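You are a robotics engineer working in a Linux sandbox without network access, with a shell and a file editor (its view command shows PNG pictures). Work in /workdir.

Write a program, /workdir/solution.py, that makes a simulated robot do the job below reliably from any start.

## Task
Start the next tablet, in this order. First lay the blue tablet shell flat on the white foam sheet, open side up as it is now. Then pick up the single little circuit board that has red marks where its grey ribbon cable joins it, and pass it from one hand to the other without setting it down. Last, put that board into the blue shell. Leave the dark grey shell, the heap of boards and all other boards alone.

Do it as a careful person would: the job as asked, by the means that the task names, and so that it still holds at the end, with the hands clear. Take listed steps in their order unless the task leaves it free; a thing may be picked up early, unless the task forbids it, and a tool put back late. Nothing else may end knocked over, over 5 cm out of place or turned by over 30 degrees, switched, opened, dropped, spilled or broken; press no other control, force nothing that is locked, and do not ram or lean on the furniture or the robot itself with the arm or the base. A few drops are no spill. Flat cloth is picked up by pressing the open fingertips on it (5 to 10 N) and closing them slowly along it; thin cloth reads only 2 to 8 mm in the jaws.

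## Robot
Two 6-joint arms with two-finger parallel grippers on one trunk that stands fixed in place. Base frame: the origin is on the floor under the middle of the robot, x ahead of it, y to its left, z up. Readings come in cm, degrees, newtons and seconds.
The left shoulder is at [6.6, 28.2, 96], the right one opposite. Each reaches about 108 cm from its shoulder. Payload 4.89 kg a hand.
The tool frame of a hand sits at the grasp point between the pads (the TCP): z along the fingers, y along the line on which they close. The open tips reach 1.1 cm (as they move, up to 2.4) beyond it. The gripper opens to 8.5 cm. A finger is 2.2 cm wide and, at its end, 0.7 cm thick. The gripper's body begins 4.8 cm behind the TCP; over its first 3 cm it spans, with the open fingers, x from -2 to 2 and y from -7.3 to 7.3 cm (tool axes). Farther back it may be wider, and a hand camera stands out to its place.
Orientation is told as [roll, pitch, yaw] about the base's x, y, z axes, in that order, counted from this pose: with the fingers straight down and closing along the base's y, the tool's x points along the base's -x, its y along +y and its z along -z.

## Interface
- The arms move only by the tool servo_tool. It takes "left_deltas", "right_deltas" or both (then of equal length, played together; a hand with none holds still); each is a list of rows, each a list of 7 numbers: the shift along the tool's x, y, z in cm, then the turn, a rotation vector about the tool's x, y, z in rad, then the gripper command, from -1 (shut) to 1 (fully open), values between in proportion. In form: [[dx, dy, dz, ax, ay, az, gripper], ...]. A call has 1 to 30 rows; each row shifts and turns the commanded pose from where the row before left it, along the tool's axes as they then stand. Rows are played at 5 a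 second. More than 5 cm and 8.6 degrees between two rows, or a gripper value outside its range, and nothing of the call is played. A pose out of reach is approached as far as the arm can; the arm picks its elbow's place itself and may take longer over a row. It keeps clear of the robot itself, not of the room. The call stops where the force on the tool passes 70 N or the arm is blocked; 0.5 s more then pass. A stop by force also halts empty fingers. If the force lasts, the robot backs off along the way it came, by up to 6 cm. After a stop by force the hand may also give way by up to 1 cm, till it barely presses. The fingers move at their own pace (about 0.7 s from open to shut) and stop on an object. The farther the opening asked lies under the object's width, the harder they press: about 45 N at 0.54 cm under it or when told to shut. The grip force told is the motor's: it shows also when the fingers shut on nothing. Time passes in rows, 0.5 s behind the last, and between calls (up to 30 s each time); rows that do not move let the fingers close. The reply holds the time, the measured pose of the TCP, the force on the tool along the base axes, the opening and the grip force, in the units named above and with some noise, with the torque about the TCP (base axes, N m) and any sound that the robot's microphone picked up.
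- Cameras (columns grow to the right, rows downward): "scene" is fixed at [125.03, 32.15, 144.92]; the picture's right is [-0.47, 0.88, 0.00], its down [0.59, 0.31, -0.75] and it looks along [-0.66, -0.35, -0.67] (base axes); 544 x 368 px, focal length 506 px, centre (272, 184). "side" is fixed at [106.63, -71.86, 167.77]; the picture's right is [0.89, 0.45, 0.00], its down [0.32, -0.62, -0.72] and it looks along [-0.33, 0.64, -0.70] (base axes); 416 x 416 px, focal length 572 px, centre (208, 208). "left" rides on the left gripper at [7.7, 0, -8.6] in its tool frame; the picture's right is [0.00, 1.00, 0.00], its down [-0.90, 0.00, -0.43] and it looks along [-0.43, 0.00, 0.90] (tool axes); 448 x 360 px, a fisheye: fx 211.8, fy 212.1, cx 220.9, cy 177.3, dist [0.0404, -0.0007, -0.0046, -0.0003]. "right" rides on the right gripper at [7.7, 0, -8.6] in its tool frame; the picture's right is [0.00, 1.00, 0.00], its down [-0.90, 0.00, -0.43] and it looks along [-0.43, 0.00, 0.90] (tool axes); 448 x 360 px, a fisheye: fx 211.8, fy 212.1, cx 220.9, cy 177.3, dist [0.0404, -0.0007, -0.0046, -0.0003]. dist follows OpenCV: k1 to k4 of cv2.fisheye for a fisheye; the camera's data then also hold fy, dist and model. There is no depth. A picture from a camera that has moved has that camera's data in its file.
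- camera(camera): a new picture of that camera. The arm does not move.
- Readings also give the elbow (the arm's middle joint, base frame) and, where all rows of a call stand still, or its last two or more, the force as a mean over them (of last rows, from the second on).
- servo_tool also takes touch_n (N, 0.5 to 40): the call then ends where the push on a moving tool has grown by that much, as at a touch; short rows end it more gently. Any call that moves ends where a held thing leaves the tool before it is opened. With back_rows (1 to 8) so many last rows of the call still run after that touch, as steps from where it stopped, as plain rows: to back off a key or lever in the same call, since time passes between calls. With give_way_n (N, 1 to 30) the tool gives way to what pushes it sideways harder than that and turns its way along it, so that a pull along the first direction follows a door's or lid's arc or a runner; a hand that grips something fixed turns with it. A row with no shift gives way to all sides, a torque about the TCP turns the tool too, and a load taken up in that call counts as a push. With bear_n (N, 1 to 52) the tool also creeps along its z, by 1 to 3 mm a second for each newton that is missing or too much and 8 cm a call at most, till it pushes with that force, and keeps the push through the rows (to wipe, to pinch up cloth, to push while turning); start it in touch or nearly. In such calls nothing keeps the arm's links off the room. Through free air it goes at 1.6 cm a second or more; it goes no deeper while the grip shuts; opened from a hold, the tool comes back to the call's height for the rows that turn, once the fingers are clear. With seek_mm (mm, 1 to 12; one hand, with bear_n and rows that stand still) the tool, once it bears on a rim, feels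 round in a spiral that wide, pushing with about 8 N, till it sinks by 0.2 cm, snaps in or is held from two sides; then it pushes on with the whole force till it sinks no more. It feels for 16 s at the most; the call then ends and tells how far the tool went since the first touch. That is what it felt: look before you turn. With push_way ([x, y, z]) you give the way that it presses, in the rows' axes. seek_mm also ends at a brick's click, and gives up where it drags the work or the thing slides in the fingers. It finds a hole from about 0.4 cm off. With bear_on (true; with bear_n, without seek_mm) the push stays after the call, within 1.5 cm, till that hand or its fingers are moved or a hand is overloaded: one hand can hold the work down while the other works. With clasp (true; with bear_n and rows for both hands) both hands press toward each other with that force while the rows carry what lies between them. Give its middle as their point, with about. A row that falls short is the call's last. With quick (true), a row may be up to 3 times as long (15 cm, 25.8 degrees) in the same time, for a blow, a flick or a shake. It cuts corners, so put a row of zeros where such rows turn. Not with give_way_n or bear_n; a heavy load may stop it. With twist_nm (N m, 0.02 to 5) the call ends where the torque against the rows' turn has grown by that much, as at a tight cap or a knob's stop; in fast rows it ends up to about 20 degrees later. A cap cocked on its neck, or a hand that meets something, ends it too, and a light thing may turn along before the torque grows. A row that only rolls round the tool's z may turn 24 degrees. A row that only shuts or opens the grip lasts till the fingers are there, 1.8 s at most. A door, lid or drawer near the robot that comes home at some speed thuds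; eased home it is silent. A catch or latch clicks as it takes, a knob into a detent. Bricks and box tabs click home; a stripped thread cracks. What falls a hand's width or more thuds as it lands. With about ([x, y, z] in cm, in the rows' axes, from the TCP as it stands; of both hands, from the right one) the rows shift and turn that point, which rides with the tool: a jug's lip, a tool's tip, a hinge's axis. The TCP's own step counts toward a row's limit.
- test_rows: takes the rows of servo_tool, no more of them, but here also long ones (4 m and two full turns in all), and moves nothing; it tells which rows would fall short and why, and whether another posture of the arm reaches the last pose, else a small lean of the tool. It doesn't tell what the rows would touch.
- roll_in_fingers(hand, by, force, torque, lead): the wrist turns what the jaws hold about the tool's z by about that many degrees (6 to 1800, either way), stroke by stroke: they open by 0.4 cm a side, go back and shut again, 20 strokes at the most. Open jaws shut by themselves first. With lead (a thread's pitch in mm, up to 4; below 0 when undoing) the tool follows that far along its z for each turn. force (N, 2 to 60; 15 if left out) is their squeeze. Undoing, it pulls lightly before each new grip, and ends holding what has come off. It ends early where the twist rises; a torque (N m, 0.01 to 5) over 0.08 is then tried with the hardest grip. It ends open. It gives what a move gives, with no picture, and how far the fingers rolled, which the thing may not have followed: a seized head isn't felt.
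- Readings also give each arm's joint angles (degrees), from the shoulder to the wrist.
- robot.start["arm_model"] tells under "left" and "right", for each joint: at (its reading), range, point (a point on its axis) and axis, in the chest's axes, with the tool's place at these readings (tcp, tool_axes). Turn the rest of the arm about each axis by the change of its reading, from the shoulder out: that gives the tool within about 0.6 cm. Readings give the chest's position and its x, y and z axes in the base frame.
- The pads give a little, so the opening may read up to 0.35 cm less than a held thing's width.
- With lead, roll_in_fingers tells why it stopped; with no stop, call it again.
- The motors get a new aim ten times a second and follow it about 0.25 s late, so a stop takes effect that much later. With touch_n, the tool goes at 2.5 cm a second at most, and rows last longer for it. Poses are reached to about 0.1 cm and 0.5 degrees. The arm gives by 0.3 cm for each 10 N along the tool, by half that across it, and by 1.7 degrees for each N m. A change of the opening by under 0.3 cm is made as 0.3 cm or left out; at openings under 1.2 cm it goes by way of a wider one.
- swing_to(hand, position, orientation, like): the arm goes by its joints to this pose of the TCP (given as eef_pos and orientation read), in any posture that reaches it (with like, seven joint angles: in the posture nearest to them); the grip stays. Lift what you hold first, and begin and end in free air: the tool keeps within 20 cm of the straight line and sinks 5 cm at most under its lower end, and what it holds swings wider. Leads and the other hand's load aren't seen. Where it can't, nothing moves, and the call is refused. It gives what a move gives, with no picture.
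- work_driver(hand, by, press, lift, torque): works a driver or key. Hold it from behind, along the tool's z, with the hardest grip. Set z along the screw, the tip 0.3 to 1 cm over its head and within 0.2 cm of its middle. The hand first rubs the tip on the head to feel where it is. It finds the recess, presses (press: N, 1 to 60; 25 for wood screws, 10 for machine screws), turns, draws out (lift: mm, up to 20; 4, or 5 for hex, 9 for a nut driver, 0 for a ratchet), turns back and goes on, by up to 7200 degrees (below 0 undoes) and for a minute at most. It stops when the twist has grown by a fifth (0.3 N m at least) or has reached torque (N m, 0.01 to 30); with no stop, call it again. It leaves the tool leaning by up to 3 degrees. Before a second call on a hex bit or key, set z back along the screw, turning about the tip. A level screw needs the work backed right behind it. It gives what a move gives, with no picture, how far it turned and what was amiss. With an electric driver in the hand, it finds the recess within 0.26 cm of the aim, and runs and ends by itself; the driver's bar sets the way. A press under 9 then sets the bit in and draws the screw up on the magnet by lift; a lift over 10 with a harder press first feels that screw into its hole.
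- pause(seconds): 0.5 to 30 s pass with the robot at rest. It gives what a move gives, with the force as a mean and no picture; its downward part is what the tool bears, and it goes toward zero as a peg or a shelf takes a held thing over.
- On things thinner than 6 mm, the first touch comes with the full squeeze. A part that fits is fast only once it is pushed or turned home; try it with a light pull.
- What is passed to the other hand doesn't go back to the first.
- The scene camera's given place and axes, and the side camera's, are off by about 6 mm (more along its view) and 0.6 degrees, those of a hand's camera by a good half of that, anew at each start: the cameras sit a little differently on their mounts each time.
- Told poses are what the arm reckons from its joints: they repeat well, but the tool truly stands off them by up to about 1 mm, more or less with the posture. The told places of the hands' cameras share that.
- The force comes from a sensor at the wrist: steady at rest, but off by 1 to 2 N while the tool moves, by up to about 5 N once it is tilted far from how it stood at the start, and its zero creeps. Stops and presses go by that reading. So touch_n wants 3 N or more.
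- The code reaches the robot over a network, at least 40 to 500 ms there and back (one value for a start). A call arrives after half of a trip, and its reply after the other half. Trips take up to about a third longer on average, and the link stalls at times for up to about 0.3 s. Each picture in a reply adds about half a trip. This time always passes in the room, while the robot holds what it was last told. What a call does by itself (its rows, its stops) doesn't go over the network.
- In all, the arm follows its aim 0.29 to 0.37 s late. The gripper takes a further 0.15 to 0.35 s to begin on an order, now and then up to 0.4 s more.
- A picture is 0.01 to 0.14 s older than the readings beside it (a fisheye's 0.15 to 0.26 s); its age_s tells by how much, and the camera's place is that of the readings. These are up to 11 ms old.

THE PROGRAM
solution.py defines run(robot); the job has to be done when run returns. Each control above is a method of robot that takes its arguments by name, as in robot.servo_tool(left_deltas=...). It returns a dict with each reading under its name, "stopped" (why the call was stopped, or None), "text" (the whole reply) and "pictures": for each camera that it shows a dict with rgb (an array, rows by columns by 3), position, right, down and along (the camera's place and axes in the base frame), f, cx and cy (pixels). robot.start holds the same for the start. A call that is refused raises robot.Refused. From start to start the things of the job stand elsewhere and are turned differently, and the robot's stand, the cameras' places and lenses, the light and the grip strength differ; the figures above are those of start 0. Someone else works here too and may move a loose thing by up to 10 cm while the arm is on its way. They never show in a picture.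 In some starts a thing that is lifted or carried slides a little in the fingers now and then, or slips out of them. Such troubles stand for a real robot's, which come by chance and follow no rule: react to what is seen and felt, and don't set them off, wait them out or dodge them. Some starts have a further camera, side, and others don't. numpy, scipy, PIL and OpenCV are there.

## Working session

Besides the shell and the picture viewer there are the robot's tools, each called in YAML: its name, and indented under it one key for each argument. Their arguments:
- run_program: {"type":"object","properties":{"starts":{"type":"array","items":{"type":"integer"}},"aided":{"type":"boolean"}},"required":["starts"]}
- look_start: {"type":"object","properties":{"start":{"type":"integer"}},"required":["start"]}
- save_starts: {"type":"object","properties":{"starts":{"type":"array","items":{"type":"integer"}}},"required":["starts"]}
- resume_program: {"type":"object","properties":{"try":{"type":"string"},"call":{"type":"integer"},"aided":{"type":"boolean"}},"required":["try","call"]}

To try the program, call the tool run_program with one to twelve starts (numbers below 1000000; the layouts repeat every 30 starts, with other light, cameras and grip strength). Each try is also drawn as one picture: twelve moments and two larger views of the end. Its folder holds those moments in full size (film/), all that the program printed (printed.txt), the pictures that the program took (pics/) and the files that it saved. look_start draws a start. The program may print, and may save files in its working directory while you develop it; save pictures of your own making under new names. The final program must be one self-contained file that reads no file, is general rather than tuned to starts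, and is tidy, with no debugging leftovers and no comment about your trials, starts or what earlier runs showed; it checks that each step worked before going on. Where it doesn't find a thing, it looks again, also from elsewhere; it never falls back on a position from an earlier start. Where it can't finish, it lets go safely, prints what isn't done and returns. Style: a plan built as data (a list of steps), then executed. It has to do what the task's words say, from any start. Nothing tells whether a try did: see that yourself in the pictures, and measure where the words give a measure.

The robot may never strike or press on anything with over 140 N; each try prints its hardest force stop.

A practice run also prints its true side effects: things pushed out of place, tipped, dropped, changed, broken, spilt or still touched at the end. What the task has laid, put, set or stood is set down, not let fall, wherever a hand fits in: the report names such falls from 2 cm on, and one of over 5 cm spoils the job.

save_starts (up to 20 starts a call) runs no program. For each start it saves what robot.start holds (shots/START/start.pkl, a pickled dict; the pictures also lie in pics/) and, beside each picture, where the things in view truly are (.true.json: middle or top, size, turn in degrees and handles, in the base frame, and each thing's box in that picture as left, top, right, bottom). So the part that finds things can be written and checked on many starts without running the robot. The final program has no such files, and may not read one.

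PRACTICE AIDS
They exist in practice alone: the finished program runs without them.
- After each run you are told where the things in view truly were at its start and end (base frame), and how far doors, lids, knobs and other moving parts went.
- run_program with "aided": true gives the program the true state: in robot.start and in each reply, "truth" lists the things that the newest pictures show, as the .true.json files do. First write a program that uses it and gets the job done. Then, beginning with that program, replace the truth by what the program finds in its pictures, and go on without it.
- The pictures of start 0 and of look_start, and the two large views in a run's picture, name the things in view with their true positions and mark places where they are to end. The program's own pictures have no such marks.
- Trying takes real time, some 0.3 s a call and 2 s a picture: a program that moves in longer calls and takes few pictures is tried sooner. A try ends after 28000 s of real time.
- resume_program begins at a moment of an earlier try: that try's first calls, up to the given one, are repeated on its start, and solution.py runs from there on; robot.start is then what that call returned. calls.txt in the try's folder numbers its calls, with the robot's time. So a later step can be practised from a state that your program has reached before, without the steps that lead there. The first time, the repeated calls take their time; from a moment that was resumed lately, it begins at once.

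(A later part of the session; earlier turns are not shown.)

```bash
cd /workdir; mkdir -p v; cat > mont.py <<'E'
import sys,cv2,numpy as np
def mont(files,out,cols,scale=1):
    ims=[cv2.imread(f) for f in files]
    h=max(i.shape[0] for i in ims); w=max(i.shape[1] for i in ims)
    rows=(len(ims)+cols-1)//cols
    M=np.zeros((rows*h,cols*w,3),np.uint8)
    for k,i in enumerate(ims):
        M[k//cols*h:k//cols*h+i.shape[0],k%cols*w:k%cols*w+i.shape[1]]=i
    if scale!=1: M=cv2.resize(M,None,fx=scale,fy=scale,interpolation=cv2.INTER_CUBIC if scale>1 else cv2.INTER_AREA)
    cv2.imwrite(out,M)
if __name__=='__main__':
    mont(sys.argv[4:],sys.argv[1],int(sys.argv[2]),float(sys.argv[3]))
E
python mont.py v/a.png 2 1.8 shots/0/pics/000_{scene,side,left,right}.png
python mont.py v/b.png 3 1 shots/{1,2,3,4,5,6,7,8,9,10,11,12}/pics/000_scene.png
python - <<'E'
import json,glob,pickle
for s in range(30):
    T={}
    for f in glob.glob(f'shots/{s}/pics/*.true.json'):
        for t in json.load(open(f))['things']:
            T[(t['name'],tuple(t['centre']))]=t
    st=pickle.load(open(f'shots/{s}/start.pkl','rb'))
    print(s,st['left_eef_pos'],st['right_eef_pos'],st['chest position'],st['chest axes'][0],list(st['pictures']))
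    for k,t in sorted(T.items()):
        if k[0] in('tablet shell','foam sheet','returned board','sponge'):
            print('   ',k,t.get('size'),t.get('yaw'),t.get('tilt'),t.get('foot_top_z'),t.get('corners'))
    print('   ',sorted(set(k[0] for k in T)))
E
```

```text
0 [64.25, 31.23, 98.41] [53.28, -17.36, 102.78] [-0.01, 0.0, 96.0] [1.0, -0.0002, 0.0] ['scene', 'right', 'left', 'side']
    ('foam sheet', (97.1, -8.3, 76.0)) None None None None [[112.4, -18.0, 75.8], [110.3, 0.8, 75.8], [81.8, 1.4, 76.1], [83.9, -17.3, 76.1]]
    ('returned board', (72.0, -11.0, 79.4)) [2.6, 4.4, 0.3] 90.0 0 [79.2, 79.5] None
    ('sponge', (72.0, -11.0, 77.6)) None None None None [[75.0, -15.5, 76.3], [75.0, -6.5, 76.3], [69.0, -6.5, 76.3], [69.0, -15.5, 77.7]]
    ('tablet shell', (68.5, 9.0, 76.4)) [14.6, 23.6, 0.8] -163.0 0 [76.0, 76.7] None
    ['belt start button', 'belt stop button', 'earth cord', 'emergency stop', 'foam sheet', 'returned board', 'ribbon cable', 'screw shaker', 'sponge', 'steel bracket', 'strap snap', 'tablet shell', 'tweezer leg', 'wrist strap']
1 [54.86, 27.24, 98.12] [56.38, -18.51, 104.54] [0.0, -0.0, 95.99] [1.0, -0.0002, 0.0] ['scene', 'right', 'left', 'side']
    ('foam sheet', (102.1, -13.3, 76.0)) None None None None [[117.4, -23.0, 75.8], [115.3, -4.2, 75.8], [86.8, -3.6, 76.1], [88.9, -22.3, 76.1]]
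    ('returned board', (77.0, -16.0, 79.4)) [2.6, 4.4, 0.3] 90.0 0 [79.2, 79.5] None
    ('sponge', (77.0, -16.0, 77.6)) None None None None [[80.0, -20.5, 76.3], [80.0, -11.5, 76.3], [74.0, -11.5, 76.3], [74.0, -20.5, 77.7]]
    ('tablet shell', (91.8, 15.0, 76.4)) [14.6, 23.6, 0.8] 5.0 0 [76.0, 76.7] None
    ['earth cord', 'foam sheet', 'returned board', 'ribbon cable', 'screw shaker', 'sponge', 'strap snap', 'tablet shell', 'tweezer leg', 'wrist strap']
2 [57.61, 33.87, 106.88] [63.64, -17.84, 107.01] [-0.0, -0.0, 96.0] [1.0, -0.0002, 0.0] ['scene', 'right', 'left', 'side']
    ('foam sheet', (97.1, -13.3, 76.0)) None None None None [[112.4, -23.0, 75.8], [110.3, -4.2, 75.8], [81.8, -3.6, 76.1], [83.9, -22.3, 76.1]]
    ('returned board', (72.0, -16.0, 79.4)) [2.6, 4.4, 0.3] 90.0 0 [79.2, 79.5] None
    ('sponge', (72.0, -16.0, 77.6)) None None None None [[75.0, -20.5, 76.3], [75.0, -11.5, 76.3], [69.0, -11.5, 76.3], [69.0, -20.5, 77.7]]
    ('tablet shell', (77.3, 11.8, 76.4)) [14.6, 23.6, 0.8] 92.0 0 [76.0, 76.7] None
    ['charging board', 'earth cord', 'foam sheet', 'returned board', 'ribbon cable', 'screw shaker', 'sponge', 'steel bracket', 'strap snap', 'tablet shell', 'wrist strap']
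3 [55.09, 26.27, 103.1] [54.89, -11.38, 106.1] [-0.01, -0.01, 96.0] [1.0, -0.0002, 0.0] ['scene', 'right', 'left', 'side']
    ('foam sheet', (97.1, -3.3, 76.0)) None None None None [[112.4, -13.0, 75.8], [110.3, 5.8, 75.8], [81.8, 6.4, 76.1], [83.9, -12.3, 76.1]]
    ('returned board', (72.0, -6.0, 79.4)) [2.6, 4.4, 0.3] 90.0 0 [79.2, 79.5] None
    ('sponge', (72.0, -6.0, 77.6)) None None None None [[75.0, -10.5, 76.3], [75.0, -1.5, 76.3], [69.0, -1.5, 76.3], [69.0, -10.5, 77.7]]
    ('tablet shell', (73.2, 15.4, 76.4)) [14.6, 23.6, 0.8] -4.0 0 [76.0, 76.7] None
    ['earth cord', 'foam sheet', 'returned board', 'ribbon cable', 'screw shaker', 'sponge', 'steel bracket', 'strap snap', 'tablet shell', 'tweezer leg', 'tweezers', 'wrist strap']
4 [61.7, 25.64, 104.68] [60.93, -26.67, 105.01] [0.01, -0.02, 96.0] [1.0, -0.0002, 0.0] ['scene', 'right', 'left', 'side']
    ('foam sheet', (92.1, -13.3, 76.0)) None None None None [[107.4, -23.0, 75.8], [105.3, -4.2, 75.8], [76.8, -3.6, 76.1], [78.9, -22.3, 76.1]]
    ('returned board', (67.0, -16.0, 79.4)) [2.6, 4.4, 0.3] 90.0 0 [79.2, 79.5] None
    ('sponge', (67.0, -16.0, 77.6)) None None None None [[70.0, -20.5, 76.3], [70.0, -11.5, 76.3], [64.0, -11.5, 76.3], [64.0, -20.5, 77.7]]
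    ('tablet shell', (63.4, 4.8, 76.4)) [14.6, 23.6, 0.8] 165.0 0 [76.0, 76.7] None
    ['earth cord', 'foam sheet', 'returned board', 'ribbon cable', 'screw shaker', 'sponge', 'steel bracket', 'strap snap', 'tablet shell', 'tweezer leg', 'tweezers', 'wrist strap']
5 [48.5, 35.16, 101.43] [63.6, -14.16, 106.54] [-0.02, 0.01, 96.02] [1.0, -0.0002, 0.0] ['scene', 'right', 'left', 'side']
    ('foam sheet', (97.1, -3.3, 76.0)) None None None None [[112.4, -13.0, 75.8], [110.3, 5.8, 75.8], [81.8, 6.4, 76.1], [83.9, -12.3, 76.1]]
    ('returned board', (72.0, -6.0, 79.4)) [2.6, 4.4, 0.3] 90.0 0 [79.2, 79.5] None
    ('sponge', (72.0, -6.0, 77.6)) None None None None [[75.0, -10.5, 76.3], [75.0, -1.5, 76.3], [69.0, -1.5, 76.3], [69.0, -10.5, 77.7]]
    ('tablet shell', (69.4, 19.2, 76.4)) [14.6, 23.6, 0.8] 82.0 0 [76.0, 76.7] None
    ['earth cord', 'foam sheet', 'returned board', 'ribbon cable', 'screw shaker', 'sponge', 'steel bracket', 'strap snap', 'tablet shell', 'tweezer leg', 'tweezers', 'wrist strap']
6 [58.84, 34.32, 104.95] [69.98, -26.77, 101.0] [0.0, -0.0, 95.99] [1.0, -0.0002, 0.0] ['scene', 'right', 'left', 'side']
    ('foam sheet', (102.1, -8.3, 76.0)) None None None None [[117.4, -18.0, 75.8], [115.3, 0.8, 75.8], [86.8, 1.4, 76.1], [88.9, -17.3, 76.1]]
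    ('returned board', (77.0, -11.0, 79.4)) [2.6, 4.4, 0.3] 90.0 0 [79.2, 79.5] None
    ('sponge', (77.0, -11.0, 77.6)) None None None None [[80.0, -15.5, 76.3], [80.0, -6.5, 76.3], [74.0, -6.5, 76.3], [74.0, -15.5, 77.7]]
    ('tablet shell', (86.9, 14.4, 76.4)) [14.6, 23.6, 0.8] -92.0 0 [76.0, 76.7] None
    ['earth cord', 'foam sheet', 'returned board', 'ribbon cable', 'sponge', 'steel bracket', 'strap snap', 'tablet shell', 'tweezer leg', 'tweezers', 'wrist strap']
7 [51.31, 22.69, 103.96] [66.16, -22.78, 106.5] [-0.0, -0.02, 95.98] [1.0, -0.0002, 0.0] ['scene', 'right', 'left', 'side']
    ('foam sheet', (102.1, -13.3, 76.0)) None None None None [[117.4, -23.0, 75.8], [115.3, -4.2, 75.8], [86.8, -3.6, 76.1], [88.9, -22.3, 76.1]]
    ('returned board', (77.0, -16.0, 79.4)) [2.6, 4.4, 0.3] 90.0 0 [79.2, 79.5] None
    ('sponge', (77.0, -16.0, 77.6)) None None None None [[80.0, -20.5, 76.3], [80.0, -11.5, 76.3], [74.0, -11.5, 76.3], [74.0, -20.5, 77.7]]
    ('tablet shell', (88.8, 9.4, 76.4)) [14.6, 23.6, 0.8] 104.0 0 [76.0, 76.7] None
    ['earth cord', 'foam sheet', 'returned board', 'ribbon cable', 'screw shaker', 'sponge', 'steel bracket', 'strap snap', 'tablet shell', 'tweezer leg', 'tweezers', 'wrist strap']
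8 [68.56, 41.35, 107.46] [62.66, -23.24, 102.26] [0.01, 0.01, 96.01] [1.0, -0.0002, 0.0] ['scene', 'right', 'left', 'side']
    ('foam sheet', (97.1, -8.3, 76.0)) None None None None [[112.4, -18.0, 75.8], [110.3, 0.8, 75.8], [81.8, 1.4, 76.1], [83.9, -17.3, 76.1]]
    ('returned board', (72.0, -11.0, 79.4)) [2.6, 4.4, 0.3] 90.0 0 [79.2, 79.5] None
    ('sponge', (72.0, -11.0, 77.6)) None None None None [[75.0, -15.5, 76.3], [75.0, -6.5, 76.3], [69.0, -6.5, 76.3], [69.0, -15.5, 77.7]]
    ('tablet shell', (85.9, 13.3, 76.4)) [14.6, 23.6, 0.8] 66.0 0 [76.0, 76.7] None
    ['earth cord', 'emergency stop', 'foam sheet', 'returned board', 'ribbon cable', 'screw shaker', 'sponge', 'steel bracket', 'strap snap', 'tablet shell', 'tweezer leg', 'tweezers', 'wrist strap']
9 [62.0, 43.53, 107.13] [53.33, -17.23, 108.52] [0.01, 0.01, 95.99] [1.0, 0.0, 0.0] ['scene', 'right', 'left', 'side']
    ('foam sheet', (92.1, -3.3, 76.0)) None None None None [[107.4, -12.9, 75.8], [105.3, 5.8, 75.8], [76.8, 6.4, 76.1], [78.9, -12.3, 76.1]]
    ('returned board', (67.0, -6.0, 79.4)) [2.6, 4.4, 0.3] 90.0 0 [79.2, 79.5] None
    ('sponge', (67.0, -6.0, 77.6)) None None None None [[70.0, -10.5, 76.3], [70.0, -1.5, 76.3], [64.0, -1.5, 76.3], [64.0, -10.5, 77.7]]
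    ('tablet shell', (62.9, 16.6, 76.4)) [14.6, 23.6, 0.8] -17.0 0 [76.0, 76.7] None
    ['belt start button', 'belt stop button', 'earth cord', 'emergency stop', 'foam sheet', 'returned board', 'ribbon cable', 'screw shaker', 'sponge', 'steel bracket', 'strap snap', 'tablet shell', 'tweezer leg', 'tweezers']
10 [53.11, 31.68, 106.88] [68.31, -21.67, 98.64] [-0.01, -0.0, 96.0] [1.0, -0.0002, 0.0] ['scene', 'right', 'left', 'side']
    ('foam sheet', (97.1, -8.3, 76.0)) None None None None [[112.4, -18.0, 75.8], [110.3, 0.8, 75.8], [81.8, 1.4, 76.1], [83.9, -17.3, 76.1]]
    ('returned board', (72.0, -11.0, 79.4)) [2.6, 4.4, 0.3] 90.0 0 [79.2, 79.5] None
    ('sponge', (72.0, -11.0, 77.6)) None None None None [[75.0, -15.5, 76.3], [75.0, -6.5, 76.3], [69.0, -6.5, 76.3], [69.0, -15.5, 77.7]]
    ('tablet shell', (79.2, 16.1, 76.4)) [14.6, 23.6, 0.8] -82.0 0 [76.0, 76.7] None
    ['earth cord', 'foam sheet', 'returned board', 'ribbon cable', 'sponge', 'steel bracket', 'strap snap', 'tablet shell', 'wrist strap']
11 [59.85, 29.2, 106.4] [58.01, -29.02, 106.76] [-0.0, -0.0, 96.0] [1.0, -0.0002, 0.0] ['scene', 'right', 'left', 'side']
    ('foam sheet', (97.1, -13.3, 76.0)) None None None None [[112.4, -23.0, 75.8], [110.3, -4.2, 75.8], [81.8, -3.6, 76.1], [83.9, -22.3, 76.1]]
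    ('returned board', (72.0, -16.0, 79.4)) [2.6, 4.4, 0.3] 90.0 0 [79.2, 79.5] None
    ('sponge', (72.0, -16.0, 77.6)) None None None None [[75.0, -20.5, 76.3], [75.0, -11.5, 76.3], [69.0, -11.5, 76.3], [69.0, -20.5, 77.7]]
    ('tablet shell', (71.3, 3.3, 76.4)) [14.6, 23.6, 0.8] 176.0 0 [76.0, 76.7] None
    ['earth cord', 'foam sheet', 'returned board', 'ribbon cable', 'screw shaker', 'sponge', 'steel bracket', 'strap snap', 'tablet shell', 'tweezer leg', 'tweezers', 'wrist strap']
12 [59.88, 22.29, 102.44] [51.9, -21.21, 100.02] [0.0, 0.01, 96.01] [1.0, -0.0002, 0.0] ['scene', 'right', 'left', 'side']
    ('foam sheet', (92.1, -13.3, 76.0)) None None None None [[107.4, -23.0, 75.8], [105.3, -4.2, 75.8], [76.8, -3.6, 76.1], [78.9, -22.3, 76.1]]
    ('returned board', (67.0, -16.0, 79.4)) [2.6, 4.4, 0.3] 90.0 0 [79.2, 79.5] None
    ('sponge', (67.0, -16.0, 77.6)) None None None None [[70.0, -20.5, 76.3], [70.0, -11.5, 76.3], [64.0, -11.5, 76.3], [64.0, -20.5, 77.7]]
    ('tablet shell', (64.7, 5.1, 76.4)) [14.6, 23.6, 0.8] 157.0 0 [76.0, 76.7] None
    ['earth cord', 'emergency stop', 'foam sheet', 'returned board', 'ribbon cable', 'screw shaker', 'sponge', 'steel bracket', 'strap snap', 'tablet shell', 'wrist strap']
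13 [67.98, 38.88, 105.71] [63.13, -23.17, 102.21] [-0.0, -0.0, 96.0] [1.0, -0.0002, 0.0] ['scene', 'right', 'left', 'side']
    ('foam sheet', (102.1, -8.3, 76.0)) None None None None [[117.4, -18.0, 75.8], [115.3, 0.8, 75.8], [86.8, 1.4, 76.1], [88.9, -17.3, 76.1]]
    ('returned board', (77.0, -11.0, 79.4)) [2.6, 4.4, 0.3] 90.0 0 [79.2, 79.5] None
    ('sponge', (77.0, -11.0, 77.6)) None None None None [[80.0, -15.5, 76.3], [80.0, -6.5, 76.3], [74.0, -6.5, 76.3], [74.0, -15.5, 77.7]]
    ('tablet shell', (77.4, 9.4, 76.4)) [14.6, 23.6, 0.8] -87.0 0 [76.0, 76.7] None
    ['earth cord', 'foam sheet', 'returned board', 'ribbon cable', 'screw shaker', 'sponge', 'strap snap', 'tablet shell', 'tweezer leg', 'tweezers', 'wrist strap']
14 [58.56, 24.57, 105.57] [60.21, -16.9, 104.37] [0.01, -0.01, 96.0] [1.0, -0.0002, 0.0] ['scene', 'right', 'left', 'side']
    ('foam sheet', (92.1, -8.3, 76.0)) None None None None [[107.4, -18.0, 75.8], [105.3, 0.8, 75.8], [76.8, 1.4, 76.1], [78.9, -17.3, 76.1]]
    ('returned board', (67.0, -11.0, 79.4)) [2.6, 4.4, 0.3] 90.0 0 [79.2, 79.5] None
    ('sponge', (67.0, -11.0, 77.6)) None None None None [[70.0, -15.5, 76.3], [70.0, -6.5, 76.3], [64.0, -6.5, 76.3], [64.0, -15.5, 77.7]]
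    ('tablet shell', (64.3, 9.4, 76.4)) [14.6, 23.6, 0.8] -15.0 0 [76.0, 76.7] None
    ['earth cord', 'foam sheet', 'returned board', 'ribbon cable', 'screw shaker', 'sponge', 'steel bracket', 'strap snap', 'tablet shell', 'tweezer leg', 'wrist strap']
15 [61.96, 30.35, 98.04] [53.31, -17.13, 102.61] [0.0, -0.0, 95.99] [1.0, -0.0002, 0.0] ['scene', 'right', 'left', 'side']
    ('foam sheet', (102.1, -8.3, 76.0)) None None None None [[117.4, -18.0, 75.8], [115.3, 0.8, 75.8], [86.8, 1.4, 76.1], [88.9, -17.3, 76.1]]
    ('returned board', (77.0, -11.0, 79.4)) [2.6, 4.4, 0.3] 90.0 0 [79.2, 79.5] None
    ('sponge', (77.0, -11.0, 77.6)) None None None None [[80.0, -15.5, 76.3], [80.0, -6.5, 76.3], [74.0, -6.5, 76.3], [74.0, -15.5, 77.7]]
    ('tablet shell', (80.6, 15.6, 76.4)) [14.6, 23.6, 0.8] 91.0 0 [76.0, 76.7] None
    ['belt stop button', 'earth cord', 'emergency stop', 'foam sheet', 'returned board', 'ribbon cable', 'screw shaker', 'sponge', 'steel bracket', 'strap snap', 'tablet shell', 'tweezer leg', 'tweezers', 'wrist strap']
16 [52.5, 34.73, 104.03] [53.96, -15.24, 101.63] [-0.0, 0.01, 96.0] [1.0, -0.0002, 0.0] ['scene', 'right', 'left', 'side']
    ('foam sheet', (92.1, -3.3, 76.0)) None None None None [[107.4, -13.0, 75.8], [105.3, 5.8, 75.8], [76.8, 6.4, 76.1], [78.9, -12.3, 76.1]]
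    ('returned board', (67.0, -6.0, 79.4)) [2.6, 4.4, 0.3] 90.0 0 [79.2, 79.5] None
    ('sponge', (67.0, -6.0, 77.6)) None None None None [[70.0, -10.5, 76.3], [70.0, -1.5, 76.3], [64.0, -1.5, 76.3], [64.0, -10.5, 77.7]]
    ('tablet shell', (63.4, 17.5, 76.4)) [14.6, 23.6, 0.8] 88.0 0 [76.0, 76.7] None
    ['earth cord', 'foam sheet', 'returned board', 'ribbon cable', 'screw shaker', 'sponge', 'steel bracket', 'strap snap', 'tablet shell', 'tweezer leg', 'tweezers', 'wrist strap']
17 [69.0, 31.2, 104.44] [54.43, -13.43, 103.98] [0.0, 0.01, 95.99] [1.0, -0.0002, 0.0] ['scene', 'right', 'left', 'side']
    ('foam sheet', (97.1, -8.3, 76.0)) None None None None [[112.4, -18.0, 75.8], [110.3, 0.8, 75.8], [81.8, 1.4, 76.1], [83.9, -17.3, 76.1]]
    ('returned board', (72.0, -11.0, 79.4)) [2.6, 4.4, 0.3] 90.0 0 [79.2, 79.5] None
    ('sponge', (72.0, -11.0, 77.6)) None None None None [[75.0, -15.5, 76.3], [75.0, -6.5, 76.3], [69.0, -6.5, 76.3], [69.0, -15.5, 77.7]]
    ('tablet shell', (81.0, 15.6, 76.4)) [14.6, 23.6, 0.8] -82.0 0 [76.0, 76.7] None
    ['belt speed dial', 'belt start button', 'belt stop button', 'earth cord', 'emergency stop', 'foam sheet', 'returned board', 'ribbon cable', 'screw shaker', 'sponge', 'steel bracket', 'strap snap', 'tablet shell', 'wrist strap']
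18 [53.82, 15.72, 106.92] [57.21, -24.49, 103.17] [0.02, -0.0, 96.0] [1.0, -0.0002, 0.0] ['scene', 'right', 'left', 'side']
    ('foam sheet', (97.1, -13.3, 76.0)) None None None None [[112.4, -23.0, 75.8], [110.3, -4.2, 75.8], [81.8, -3.6, 76.1], [83.9, -22.3, 76.1]]
    ('returned board', (72.0, -16.0, 79.4)) [2.6, 4.4, 0.3] 90.0 0 [79.2, 79.5] None
    ('sponge', (72.0, -16.0, 77.6)) None None None None [[75.0, -20.5, 76.3], [75.0, -11.5, 76.3], [69.0, -11.5, 76.3], [69.0, -20.5, 77.7]]
    ('tablet shell', (71.1, 4.8, 76.4)) [14.6, 23.6, 0.8] 95.0 0 [76.0, 76.7] None
    ['earth cord', 'foam sheet', 'returned board', 'ribbon cable', 'screw shaker', 'sponge', 'steel bracket', 'strap snap', 'tablet shell', 'tweezer leg', 'tweezers', 'wrist strap']
19 [52.55, 28.64, 105.0] [53.26, -17.41, 104.81] [-0.01, -0.0, 95.99] [1.0, -0.0002, 0.0] ['scene', 'right', 'left', 'side']
    ('foam sheet', (92.1, -8.3, 76.0)) None None None None [[107.4, -18.0, 75.8], [105.3, 0.8, 75.8], [76.8, 1.4, 76.1], [78.9, -17.3, 76.1]]
    ('returned board', (67.0, -11.0, 79.4)) [2.6, 4.4, 0.3] 90.0 0 [79.2, 79.5] None
    ('sponge', (67.0, -11.0, 77.6)) None None None None [[70.0, -15.5, 76.3], [70.0, -6.5, 76.3], [64.0, -6.5, 76.3], [64.0, -15.5, 77.7]]
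    ('tablet shell', (83.2, 13.4, 76.4)) [14.6, 23.6, 0.8] 104.0 0 [76.0, 76.7] None
    ['earth cord', 'foam sheet', 'returned board', 'ribbon cable', 'screw shaker', 'sponge', 'steel bracket', 'strap snap', 'tablet shell', 'tweezer leg', 'tweezers', 'wrist strap']
20 [53.77, 33.58, 98.48] [55.02, -10.73, 102.39] [-0.01, -0.0, 96.01] [1.0, -0.0002, 0.0] ['scene', 'right', 'left', 'side']
    ('foam sheet', (97.1, -3.3, 76.0)) None None None None [[112.4, -13.0, 75.8], [110.3, 5.8, 75.8], [81.8, 6.4, 76.1], [83.9, -12.3, 76.1]]
    ('returned board', (72.0, -6.0, 79.4)) [2.6, 4.4, 0.3] 90.0 0 [79.2, 79.5] None
    ('sponge', (72.0, -6.0, 77.6)) None None None None [[75.0, -10.5, 76.3], [75.0, -1.5, 76.3], [69.0, -1.5, 76.3], [69.0, -10.5, 77.7]]
    ('tablet shell', (73.7, 16.9, 76.4)) [14.6, 23.6, 0.8] 76.0 0 [76.0, 76.7] None
    ['earth cord', 'foam sheet', 'returned board', 'ribbon cable', 'screw shaker', 'sponge', 'steel bracket', 'strap snap', 'tablet shell', 'tweezer leg', 'wrist strap']
21 [67.77, 35.95, 104.82] [69.71, -32.85, 105.15] [0.0, -0.01, 95.99] [1.0, -0.0002, 0.0] ['scene', 'right', 'left', 'side']
    ('foam sheet', (97.1, -8.3, 76.0)) None None None None [[112.4, -18.0, 75.8], [110.3, 0.8, 75.8], [81.8, 1.4, 76.1], [83.9, -17.3, 76.1]]
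    ('returned board', (72.0, -11.0, 79.4)) [2.6, 4.4, 0.3] 90.0 0 [79.2, 79.5] None
    ('tablet shell', (69.0, 6.5, 76.4)) [14.6, 23.6, 0.8] 82.0 0 [76.0, 76.7] None
    ['cover tray', 'foam sheet', 'foam tray', 'returned board', 'ribbon cable', 'screw shaker', 'steel bracket', 'tablet shell', 'tweezer leg', 'tweezers']
22 [61.74, 26.26, 102.49] [55.34, -26.58, 106.47] [-0.01, 0.01, 96.0] [1.0, -0.0002, 0.0] ['scene', 'right', 'left', 'side']
    ('foam sheet', (92.1, -13.3, 76.0)) None None None None [[107.4, -23.0, 75.8], [105.3, -4.2, 75.8], [76.8, -3.6, 76.1], [78.9, -22.3, 76.1]]
    ('returned board', (67.0, -16.0, 79.4)) [2.6, 4.4, 0.3] 90.0 0 [79.2, 79.5] None
    ('sponge', (67.0, -16.0, 77.6)) None None None None [[70.0, -20.5, 76.3], [70.0, -11.5, 76.3], [64.0, -11.5, 76.3], [64.0, -20.5, 77.7]]
    ('tablet shell', (65.6, 3.9, 76.4)) [14.6, 23.6, 0.8] 11.0 0 [76.0, 76.7] None
    ['belt stop button', 'earth cord', 'emergency stop', 'foam sheet', 'returned board', 'ribbon cable', 'screw shaker', 'sponge', 'steel bracket', 'strap snap', 'tablet shell', 'tweezer leg', 'tweezers', 'wrist strap']
23 [52.59, 19.41, 101.52] [54.22, -14.23, 102.7] [-0.0, 0.02, 95.99] [1.0, -0.0002, 0.0] ['scene', 'right', 'left', 'side']
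    ('foam sheet', (92.1, -8.3, 76.0)) None None None None [[107.4, -18.0, 75.8], [105.3, 0.8, 75.8], [76.8, 1.4, 76.1], [78.9, -17.3, 76.1]]
    ('returned board', (67.0, -11.0, 79.4)) [2.6, 4.4, 0.3] 90.0 0 [79.2, 79.5] None
    ('sponge', (67.0, -11.0, 77.6)) None None None None [[70.0, -15.5, 76.3], [70.0, -6.5, 76.3], [64.0, -6.5, 76.3], [64.0, -15.5, 77.7]]
    ('tablet shell', (65.5, 9.3, 76.4)) [14.6, 23.6, 0.8] 167.0 0 [76.0, 76.7] None
    ['earth cord', 'foam sheet', 'returned board', 'ribbon cable', 'screw shaker', 'sponge', 'steel bracket', 'strap snap', 'tablet shell', 'wrist strap']
24 [52.58, 19.56, 101.33] [52.9, -18.44, 104.42] [0.0, -0.01, 96.0] [1.0, -0.0002, 0.0] ['scene', 'right', 'left', 'side']
    ('foam sheet', (97.1, -8.3, 76.0)) None None None None [[112.4, -18.0, 75.8], [110.3, 0.8, 75.8], [81.8, 1.4, 76.1], [83.9, -17.3, 76.1]]
    ('returned board', (72.0, -11.0, 79.4)) [2.6, 4.4, 0.3] 90.0 0 [79.2, 79.5] None
    ('sponge', (72.0, -11.0, 77.6)) None None None None [[75.0, -15.5, 76.3], [75.0, -6.5, 76.3], [69.0, -6.5, 76.3], [69.0, -15.5, 77.7]]
    ('tablet shell', (67.5, 10.1, 76.4)) [14.6, 23.6, 0.8] 178.0 0 [76.0, 76.7] None
    ['earth cord', 'foam sheet', 'returned board', 'ribbon cable', 'screw shaker', 'sponge', 'steel bracket', 'strap snap', 'tablet shell', 'tweezer leg', 'tweezers', 'wrist strap']
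25 [72.27, 31.52, 100.25] [55.34, -24.74, 108.53] [-0.01, -0.01, 96.01] [1.0, -0.0002, 0.0] ['scene', 'right', 'left', 'side']
    ('foam sheet', (92.1, -13.3, 76.0)) None None None None [[107.4, -23.0, 75.8], [105.3, -4.2, 75.8], [76.8, -3.6, 76.1], [78.9, -22.3, 76.1]]
    ('returned board', (67.0, -16.0, 79.4)) [2.6, 4.4, 0.3] 90.0 0 [79.2, 79.5] None
    ('sponge', (67.0, -16.0, 77.6)) None None None None [[70.0, -20.5, 76.3], [70.0, -11.5, 76.3], [64.0, -11.5, 76.3], [64.0, -20.5, 77.7]]
    ('tablet shell', (80.6, 8.4, 76.4)) [14.6, 23.6, 0.8] 116.0 0 [76.0, 76.7] None
    ['belt mains switch', 'belt speed dial', 'belt start button', 'belt stop button', 'earth cord', 'emergency stop', 'foam sheet', 'returned board', 'ribbon cable', 'screw shaker', 'sponge', 'steel bracket', 'strap snap', 'tablet shell', 'tweezer leg', 'tweezers']
26 [65.31, 39.64, 104.83] [53.9, -15.47, 99.66] [0.0, -0.01, 96.0] [1.0, -0.0002, 0.0] ['scene', 'right', 'left', 'side']
    ('foam sheet', (102.1, -8.3, 76.0)) None None None None [[117.4, -18.0, 75.8], [115.3, 0.8, 75.8], [86.8, 1.4, 76.1], [88.9, -17.3, 76.1]]
    ('returned board', (77.0, -11.0, 79.4)) [2.6, 4.4, 0.3] 90.0 0 [79.2, 79.5] None
    ('sponge', (77.0, -11.0, 77.6)) None None None None [[80.0, -15.5, 76.3], [80.0, -6.5, 76.3], [74.0, -6.5, 76.3], [74.0, -15.5, 77.7]]
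    ('tablet shell', (74.0, 11.4, 76.4)) [14.6, 23.6, 0.8] 12.0 0 [76.0, 76.7] None
    ['belt start button', 'belt stop button', 'earth cord', 'emergency stop', 'foam sheet', 'returned board', 'ribbon cable', 'screw shaker', 'sponge', 'strap snap', 'tablet shell', 'wrist strap']
27 [70.94, 35.93, 102.29] [72.45, -28.14, 99.13] [-0.01, 0.01, 95.99] [1.0, -0.0002, 0.0] ['scene', 'right', 'left', 'side']
    ('foam sheet', (97.1, -8.3, 76.0)) None None None None [[112.4, -18.0, 75.8], [110.3, 0.8, 75.8], [81.8, 1.4, 76.1], [83.9, -17.3, 76.1]]
    ('returned board', (72.0, -11.0, 79.4)) [2.6, 4.4, 0.3] 90.0 0 [79.2, 79.5] None
    ('tablet shell', (71.5, 10.1, 76.4)) [14.6, 23.6, 0.8] 173.0 0 [76.0, 76.7] None
    ['earth cord', 'foam sheet', 'returned board', 'ribbon cable', 'steel bracket', 'tablet shell', 'tweezer leg', 'tweezers', 'wrist strap']
28 [52.42, 29.66, 100.11] [51.02, -23.2, 108.7] [0.01, 0.0, 96.0] [1.0, -0.0002, 0.0] ['scene', 'right', 'left', 'side']
    ('foam sheet', (97.1, -13.3, 76.0)) None None None None [[112.4, -23.0, 75.8], [110.3, -4.2, 75.8], [81.8, -3.6, 76.1], [83.9, -22.3, 76.1]]
    ('returned board', (72.0, -16.0, 79.4)) [2.6, 4.4, 0.3] 90.0 0 [79.2, 79.5] None
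    ('sponge', (72.0, -16.0, 77.6)) None None None None [[75.0, -20.5, 76.3], [75.0, -11.5, 76.3], [69.0, -11.5, 76.3], [69.0, -20.5, 77.7]]
    ('tablet shell', (79.1, 12.2, 76.4)) [14.6, 23.6, 0.8] 93.0 0 [76.0, 76.7] None
    ['earth cord', 'emergency stop', 'foam sheet', 'returned board', 'ribbon cable', 'screw shaker', 'sponge', 'strap snap', 'tablet shell', 'tweezer leg', 'tweezers', 'wrist strap']
29 [65.17, 24.39, 104.32] [68.36, -23.0, 100.22] [-0.0, -0.01, 96.01] [1.0, -0.0002, 0.0] ['scene', 'right', 'left', 'side']
    ('foam sheet', (97.1, -8.3, 76.0)) None None None None [[112.4, -18.0, 75.8], [110.3, 0.8, 75.8], [81.8, 1.4, 76.1], [83.9, -17.3, 76.1]]
    ('returned board', (72.0, -11.0, 79.4)) [2.6, 4.4, 0.3] 90.0 0 [79.2, 79.5] None
    ('sponge', (72.0, -11.0, 77.6)) None None None None [[75.0, -15.5, 76.3], [75.0, -6.5, 76.3], [69.0, -6.5, 76.3], [69.0, -15.5, 77.7]]
    ('tablet shell', (69.9, 8.3, 76.4)) [14.6, 23.6, 0.8] 168.0 0 [76.0, 76.7] None
    ['earth cord', 'foam sheet', 'returned board', 'ribbon cable', 'screw shaker', 'sponge', 'steel bracket', 'strap snap', 'tablet shell', 'tweezer leg', 'wrist strap']
```

View /workdir/v/a.png

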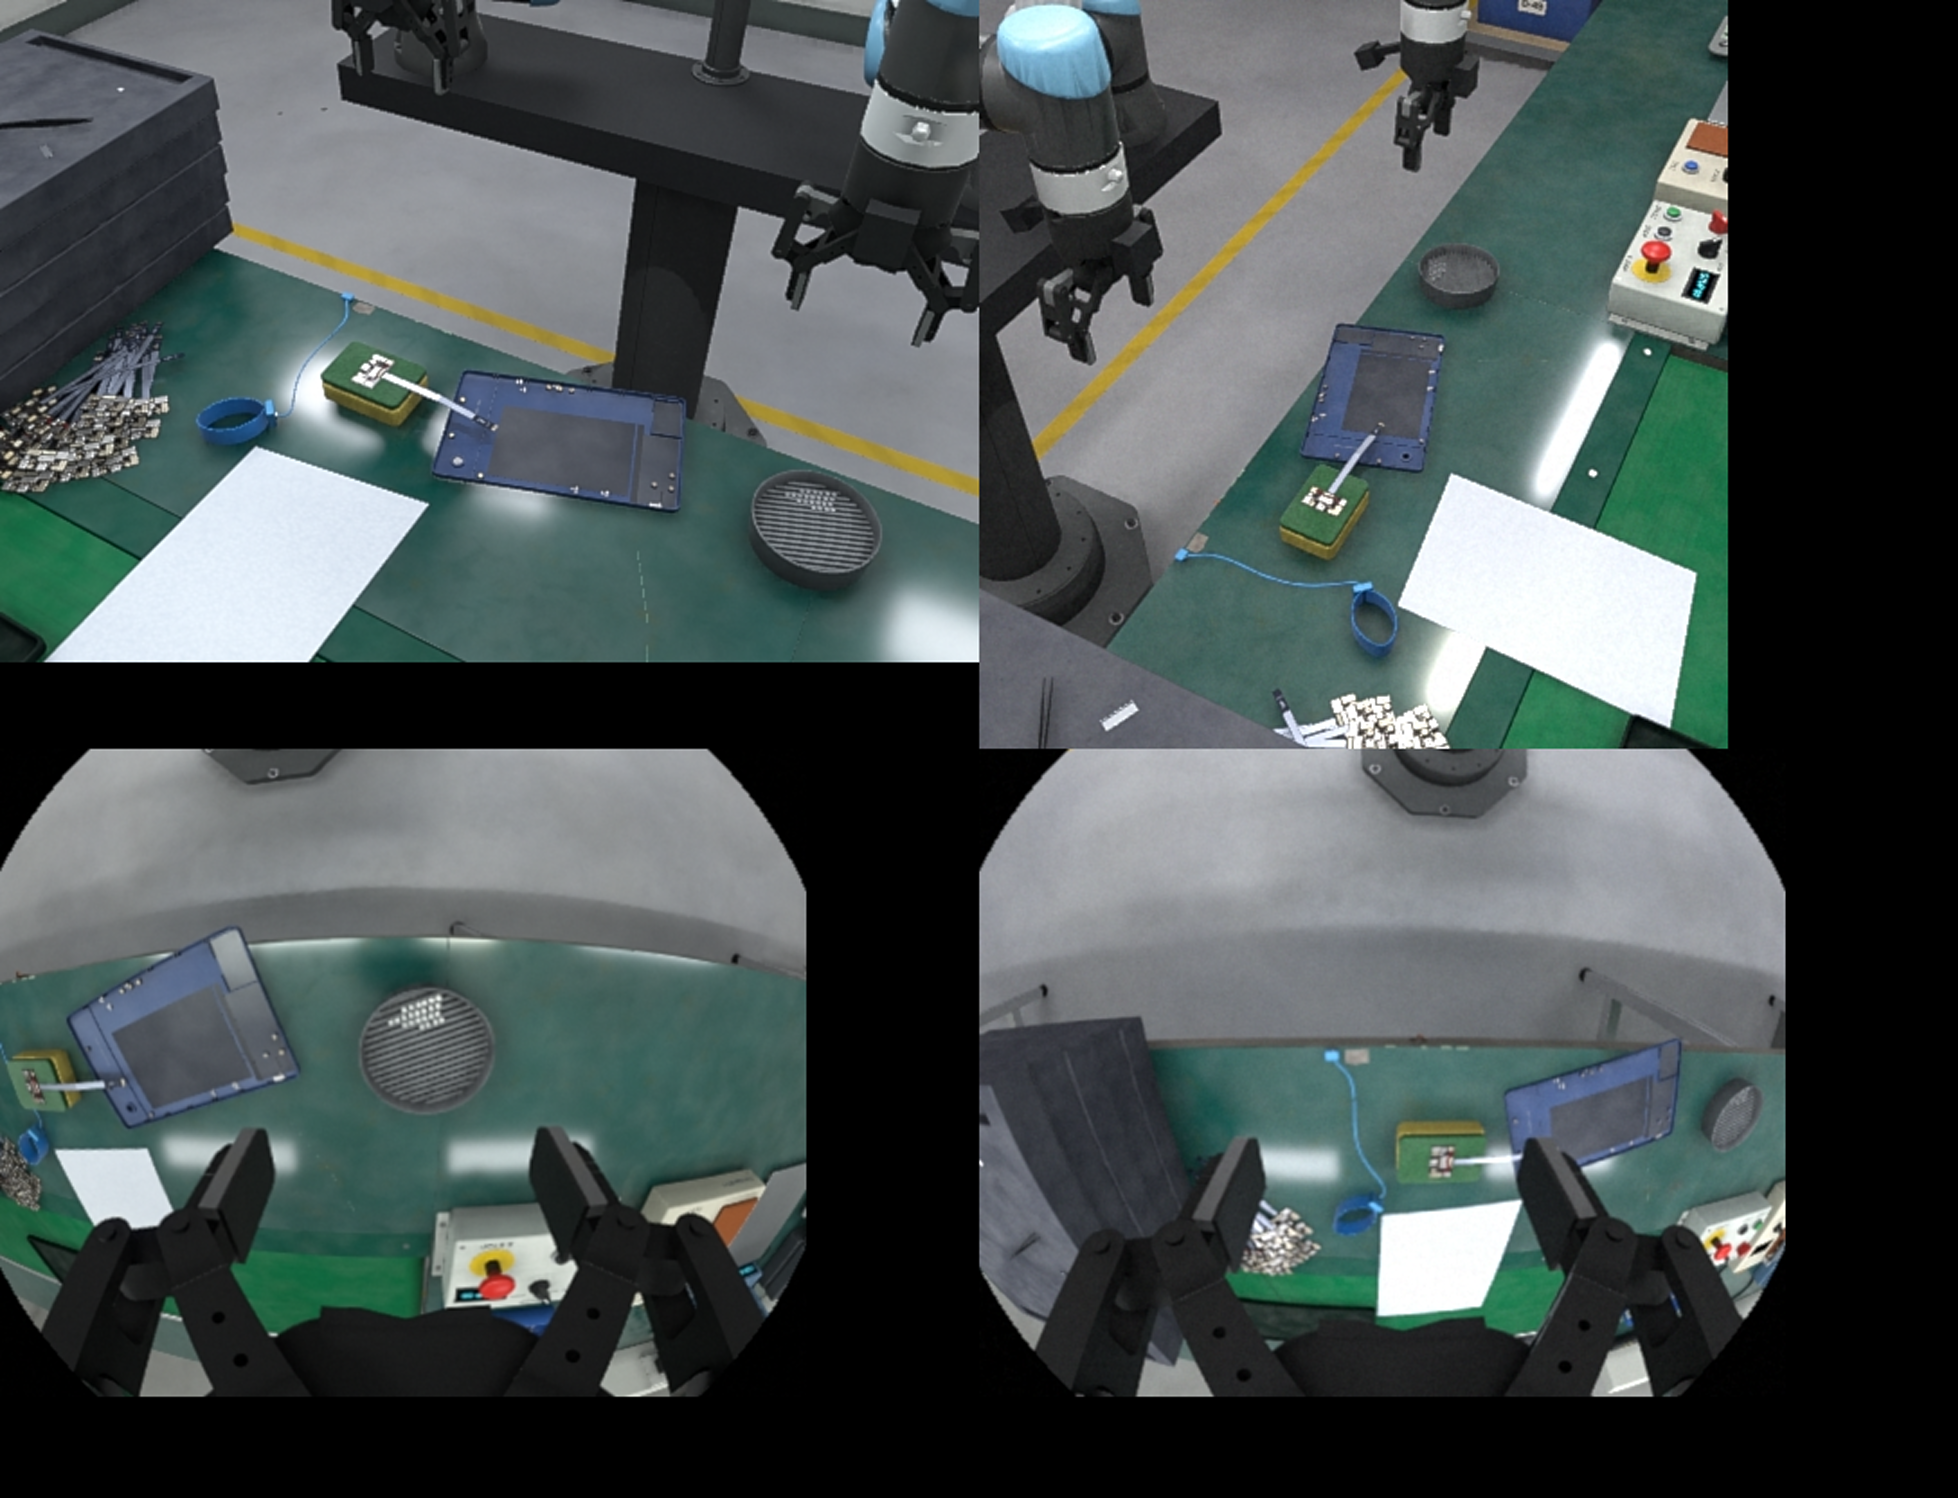

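View /workdir/v/b.png

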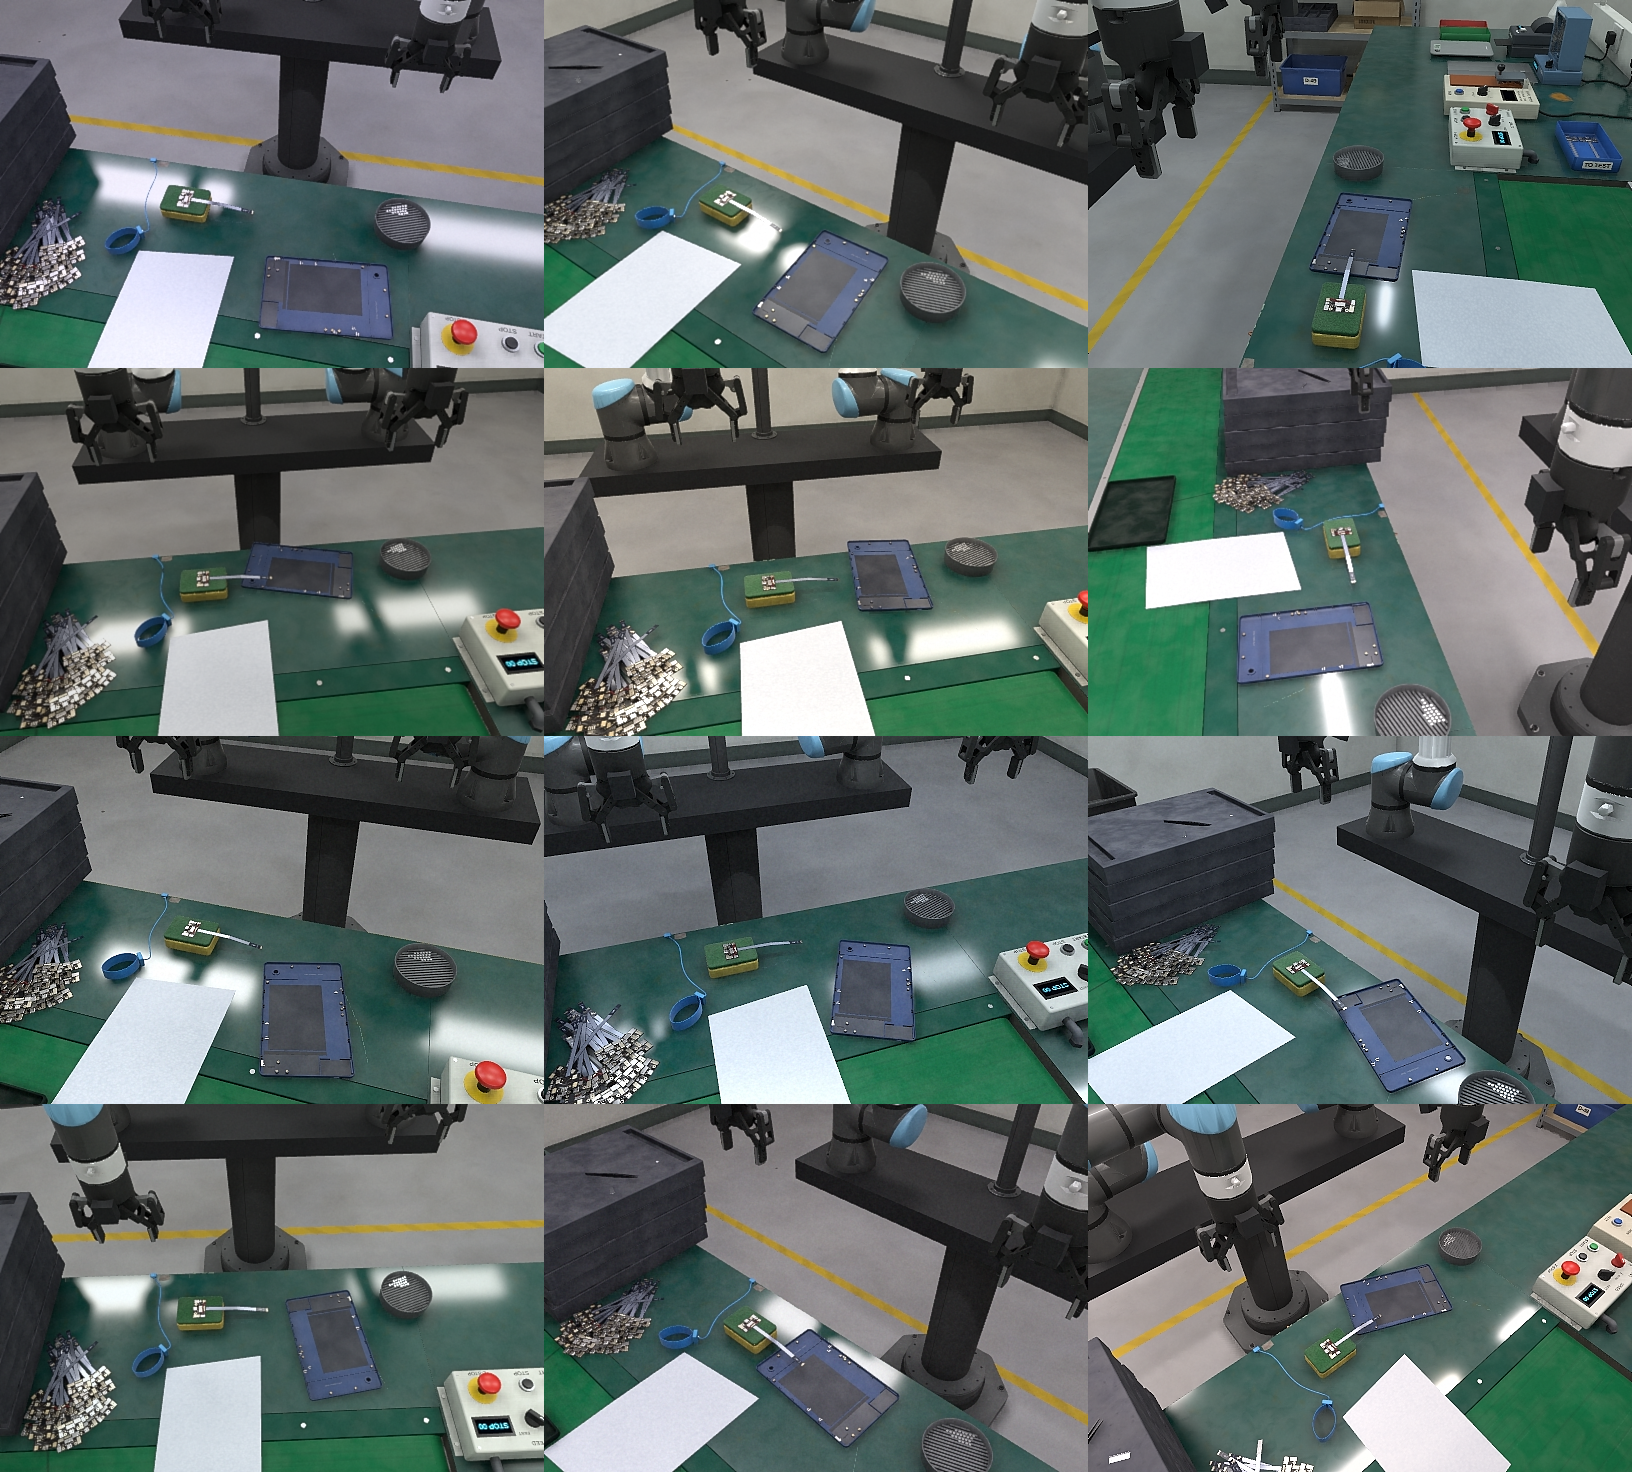

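```bash
cd /workdir; python mont.py v/b.png 4 0.85 shots/{13,14,15,16,17,18,19,20,21,22,23,24,25,26,27,28}/pics/000_scene.png; python - <<'E'
import pickle,numpy as np
for s in range(30):
    st=pickle.load(open(f'shots/{s}/start.pkl','rb'))
    p=st['pictures']
    print(s,[(c,p[c]['position'].round(0).tolist(),p[c]['rgb'].shape[:2],p[c]['f']) for c in ('scene','side') if c in p], p['left']['f'],p['left']['rgb'].shape,p['left'].get('model'))
E
```

```text
0 [('scene', [125.0, 32.0, 145.0], (368, 544), 505.5), ('side', [107.0, -72.0, 168.0], (416, 416), 571.5)] 211.8 (360, 448, 3) fisheye
1 [('scene', [129.0, 11.0, 153.0], (368, 544), 449.6), ('side', [85.0, -46.0, 153.0], (416, 416), 411.5)] 211.8 (360, 448, 3) fisheye
2 [('scene', [125.0, 41.0, 145.0], (368, 544), 490.9), ('side', [119.0, -61.0, 173.0], (416, 416), 571.5)] 211.8 (360, 448, 3) fisheye
3 [('scene', [82.0, -58.0, 131.0], (368, 544), 505.5), ('side', [131.0, 42.0, 129.0], (416, 416), 470.4)] 211.8 (360, 448, 3) fisheye
4 [('scene', [128.0, -8.0, 140.0], (368, 544), 407.0), ('side', [136.0, 56.0, 162.0], (416, 416), 571.5)] 211.8 (360, 448, 3) fisheye
5 [('scene', [137.0, -8.0, 132.0], (368, 544), 421.9), ('side', [113.0, 64.0, 133.0], (416, 416), 371.6)] 211.8 (360, 448, 3) fisheye
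6 [('scene', [88.0, 71.0, 142.0], (368, 544), 505.5), ('side', [119.0, -45.0, 149.0], (416, 416), 477.0)] 211.8 (360, 448, 3) fisheye
7 [('scene', [138.0, 17.0, 142.0], (368, 544), 469.8), ('side', [94.0, -61.0, 143.0], (416, 416), 514.6)] 211.8 (360, 448, 3) fisheye
8 [('scene', [140.0, -16.0, 143.0], (368, 544), 477.6), ('side', [115.0, -77.0, 165.0], (416, 416), 571.5)] 211.8 (360, 448, 3) fisheye
9 [('scene', [110.0, 61.0, 140.0], (368, 544), 505.5), ('side', [126.0, -10.0, 140.0], (416, 416), 412.8)] 211.8 (360, 448, 3) fisheye
10 [('scene', [123.0, 2.0, 159.0], (368, 544), 448.2), ('side', [101.0, 58.0, 149.0], (416, 416), 390.0)] 211.8 (360, 448, 3) fisheye
11 [('scene', [113.0, 38.0, 149.0], (368, 544), 488.1), ('side', [122.0, -24.0, 149.0], (416, 416), 447.2)] 211.8 (360, 448, 3) fisheye
12 [('scene', [100.0, -38.0, 152.0], (368, 544), 391.5), ('side', [127.0, 22.0, 138.0], (416, 416), 470.0)] 211.8 (360, 448, 3) fisheye
13 [('scene', [134.0, 17.0, 148.0], (368, 544), 450.0), ('side', [87.0, -49.0, 148.0], (416, 416), 454.6)] 211.8 (360, 448, 3) fisheye
14 [('scene', [116.0, 32.0, 146.0], (368, 544), 505.5), ('side', [131.0, -48.0, 170.0], (416, 416), 571.5)] 211.8 (360, 448, 3) fisheye
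15 [('scene', [126.0, -39.0, 138.0], (368, 544), 418.7), ('side', [110.0, 40.0, 158.0], (416, 416), 413.6)] 211.8 (360, 448, 3) fisheye
16 [('scene', [118.0, 12.0, 151.0], (368, 544), 402.6), ('side', [95.0, -56.0, 181.0], (416, 416), 571.5)] 211.8 (360, 448, 3) fisheye
17 [('scene', [124.0, 44.0, 141.0], (368, 544), 505.5), ('side', [115.0, -46.0, 130.0], (416, 416), 493.4)] 211.8 (360, 448, 3) fisheye
18 [('scene', [131.0, -15.0, 140.0], (368, 544), 404.4), ('side', [119.0, 69.0, 162.0], (416, 416), 571.5)] 211.8 (360, 448, 3) fisheye
19 [('scene', [123.0, 20.0, 153.0], (368, 544), 448.3), ('side', [92.0, -53.0, 141.0], (416, 416), 493.7)] 211.8 (360, 448, 3) fisheye
20 [('scene', [94.0, -35.0, 151.0], (368, 544), 438.2), ('side', [90.0, 59.0, 151.0], (416, 416), 423.2)] 211.8 (360, 448, 3) fisheye
21 [('scene', [115.0, -39.0, 147.0], (368, 544), 417.7), ('side', [125.0, 28.0, 147.0], (416, 416), 379.5)] 211.8 (360, 448, 3) fisheye
22 [('scene', [132.0, -1.0, 135.0], (368, 544), 432.7), ('side', [115.0, 115.0, 181.0], (416, 416), 571.5)] 211.8 (360, 448, 3) fisheye
23 [('scene', [112.0, 24.0, 152.0], (368, 544), 505.5), ('side', [109.0, -37.0, 143.0], (416, 416), 459.9)] 211.8 (360, 448, 3) fisheye
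24 [('scene', [101.0, -45.0, 147.0], (368, 544), 434.9), ('side', [161.0, -59.0, 200.0], (416, 416), 571.5)] 211.8 (360, 448, 3) fisheye
25 [('scene', [101.0, 52.0, 154.0], (368, 544), 493.4), ('side', [145.0, -34.0, 179.0], (416, 416), 571.5)] 211.8 (360, 448, 3) fisheye
26 [('scene', [125.0, 59.0, 138.0], (368, 544), 499.6), ('side', [146.0, -62.0, 151.0], (416, 416), 571.5)] 211.8 (360, 448, 3) fisheye
27 [('scene', [130.0, 29.0, 138.0], (368, 544), 492.4), ('side', [152.0, -29.0, 165.0], (416, 416), 571.5)] 211.8 (360, 448, 3) fisheye
28 [('scene', [99.0, 62.0, 145.0], (368, 544), 505.5), ('side', [119.0, -43.0, 145.0], (416, 416), 479.1)] 211.8 (360, 448, 3) fisheye
29 [('scene', [107.0, -26.0, 155.0], (368, 544), 385.9), ('side', [167.0, 15.0, 149.0], (416, 416), 571.5)] 211.8 (360, 448, 3) fisheye
```

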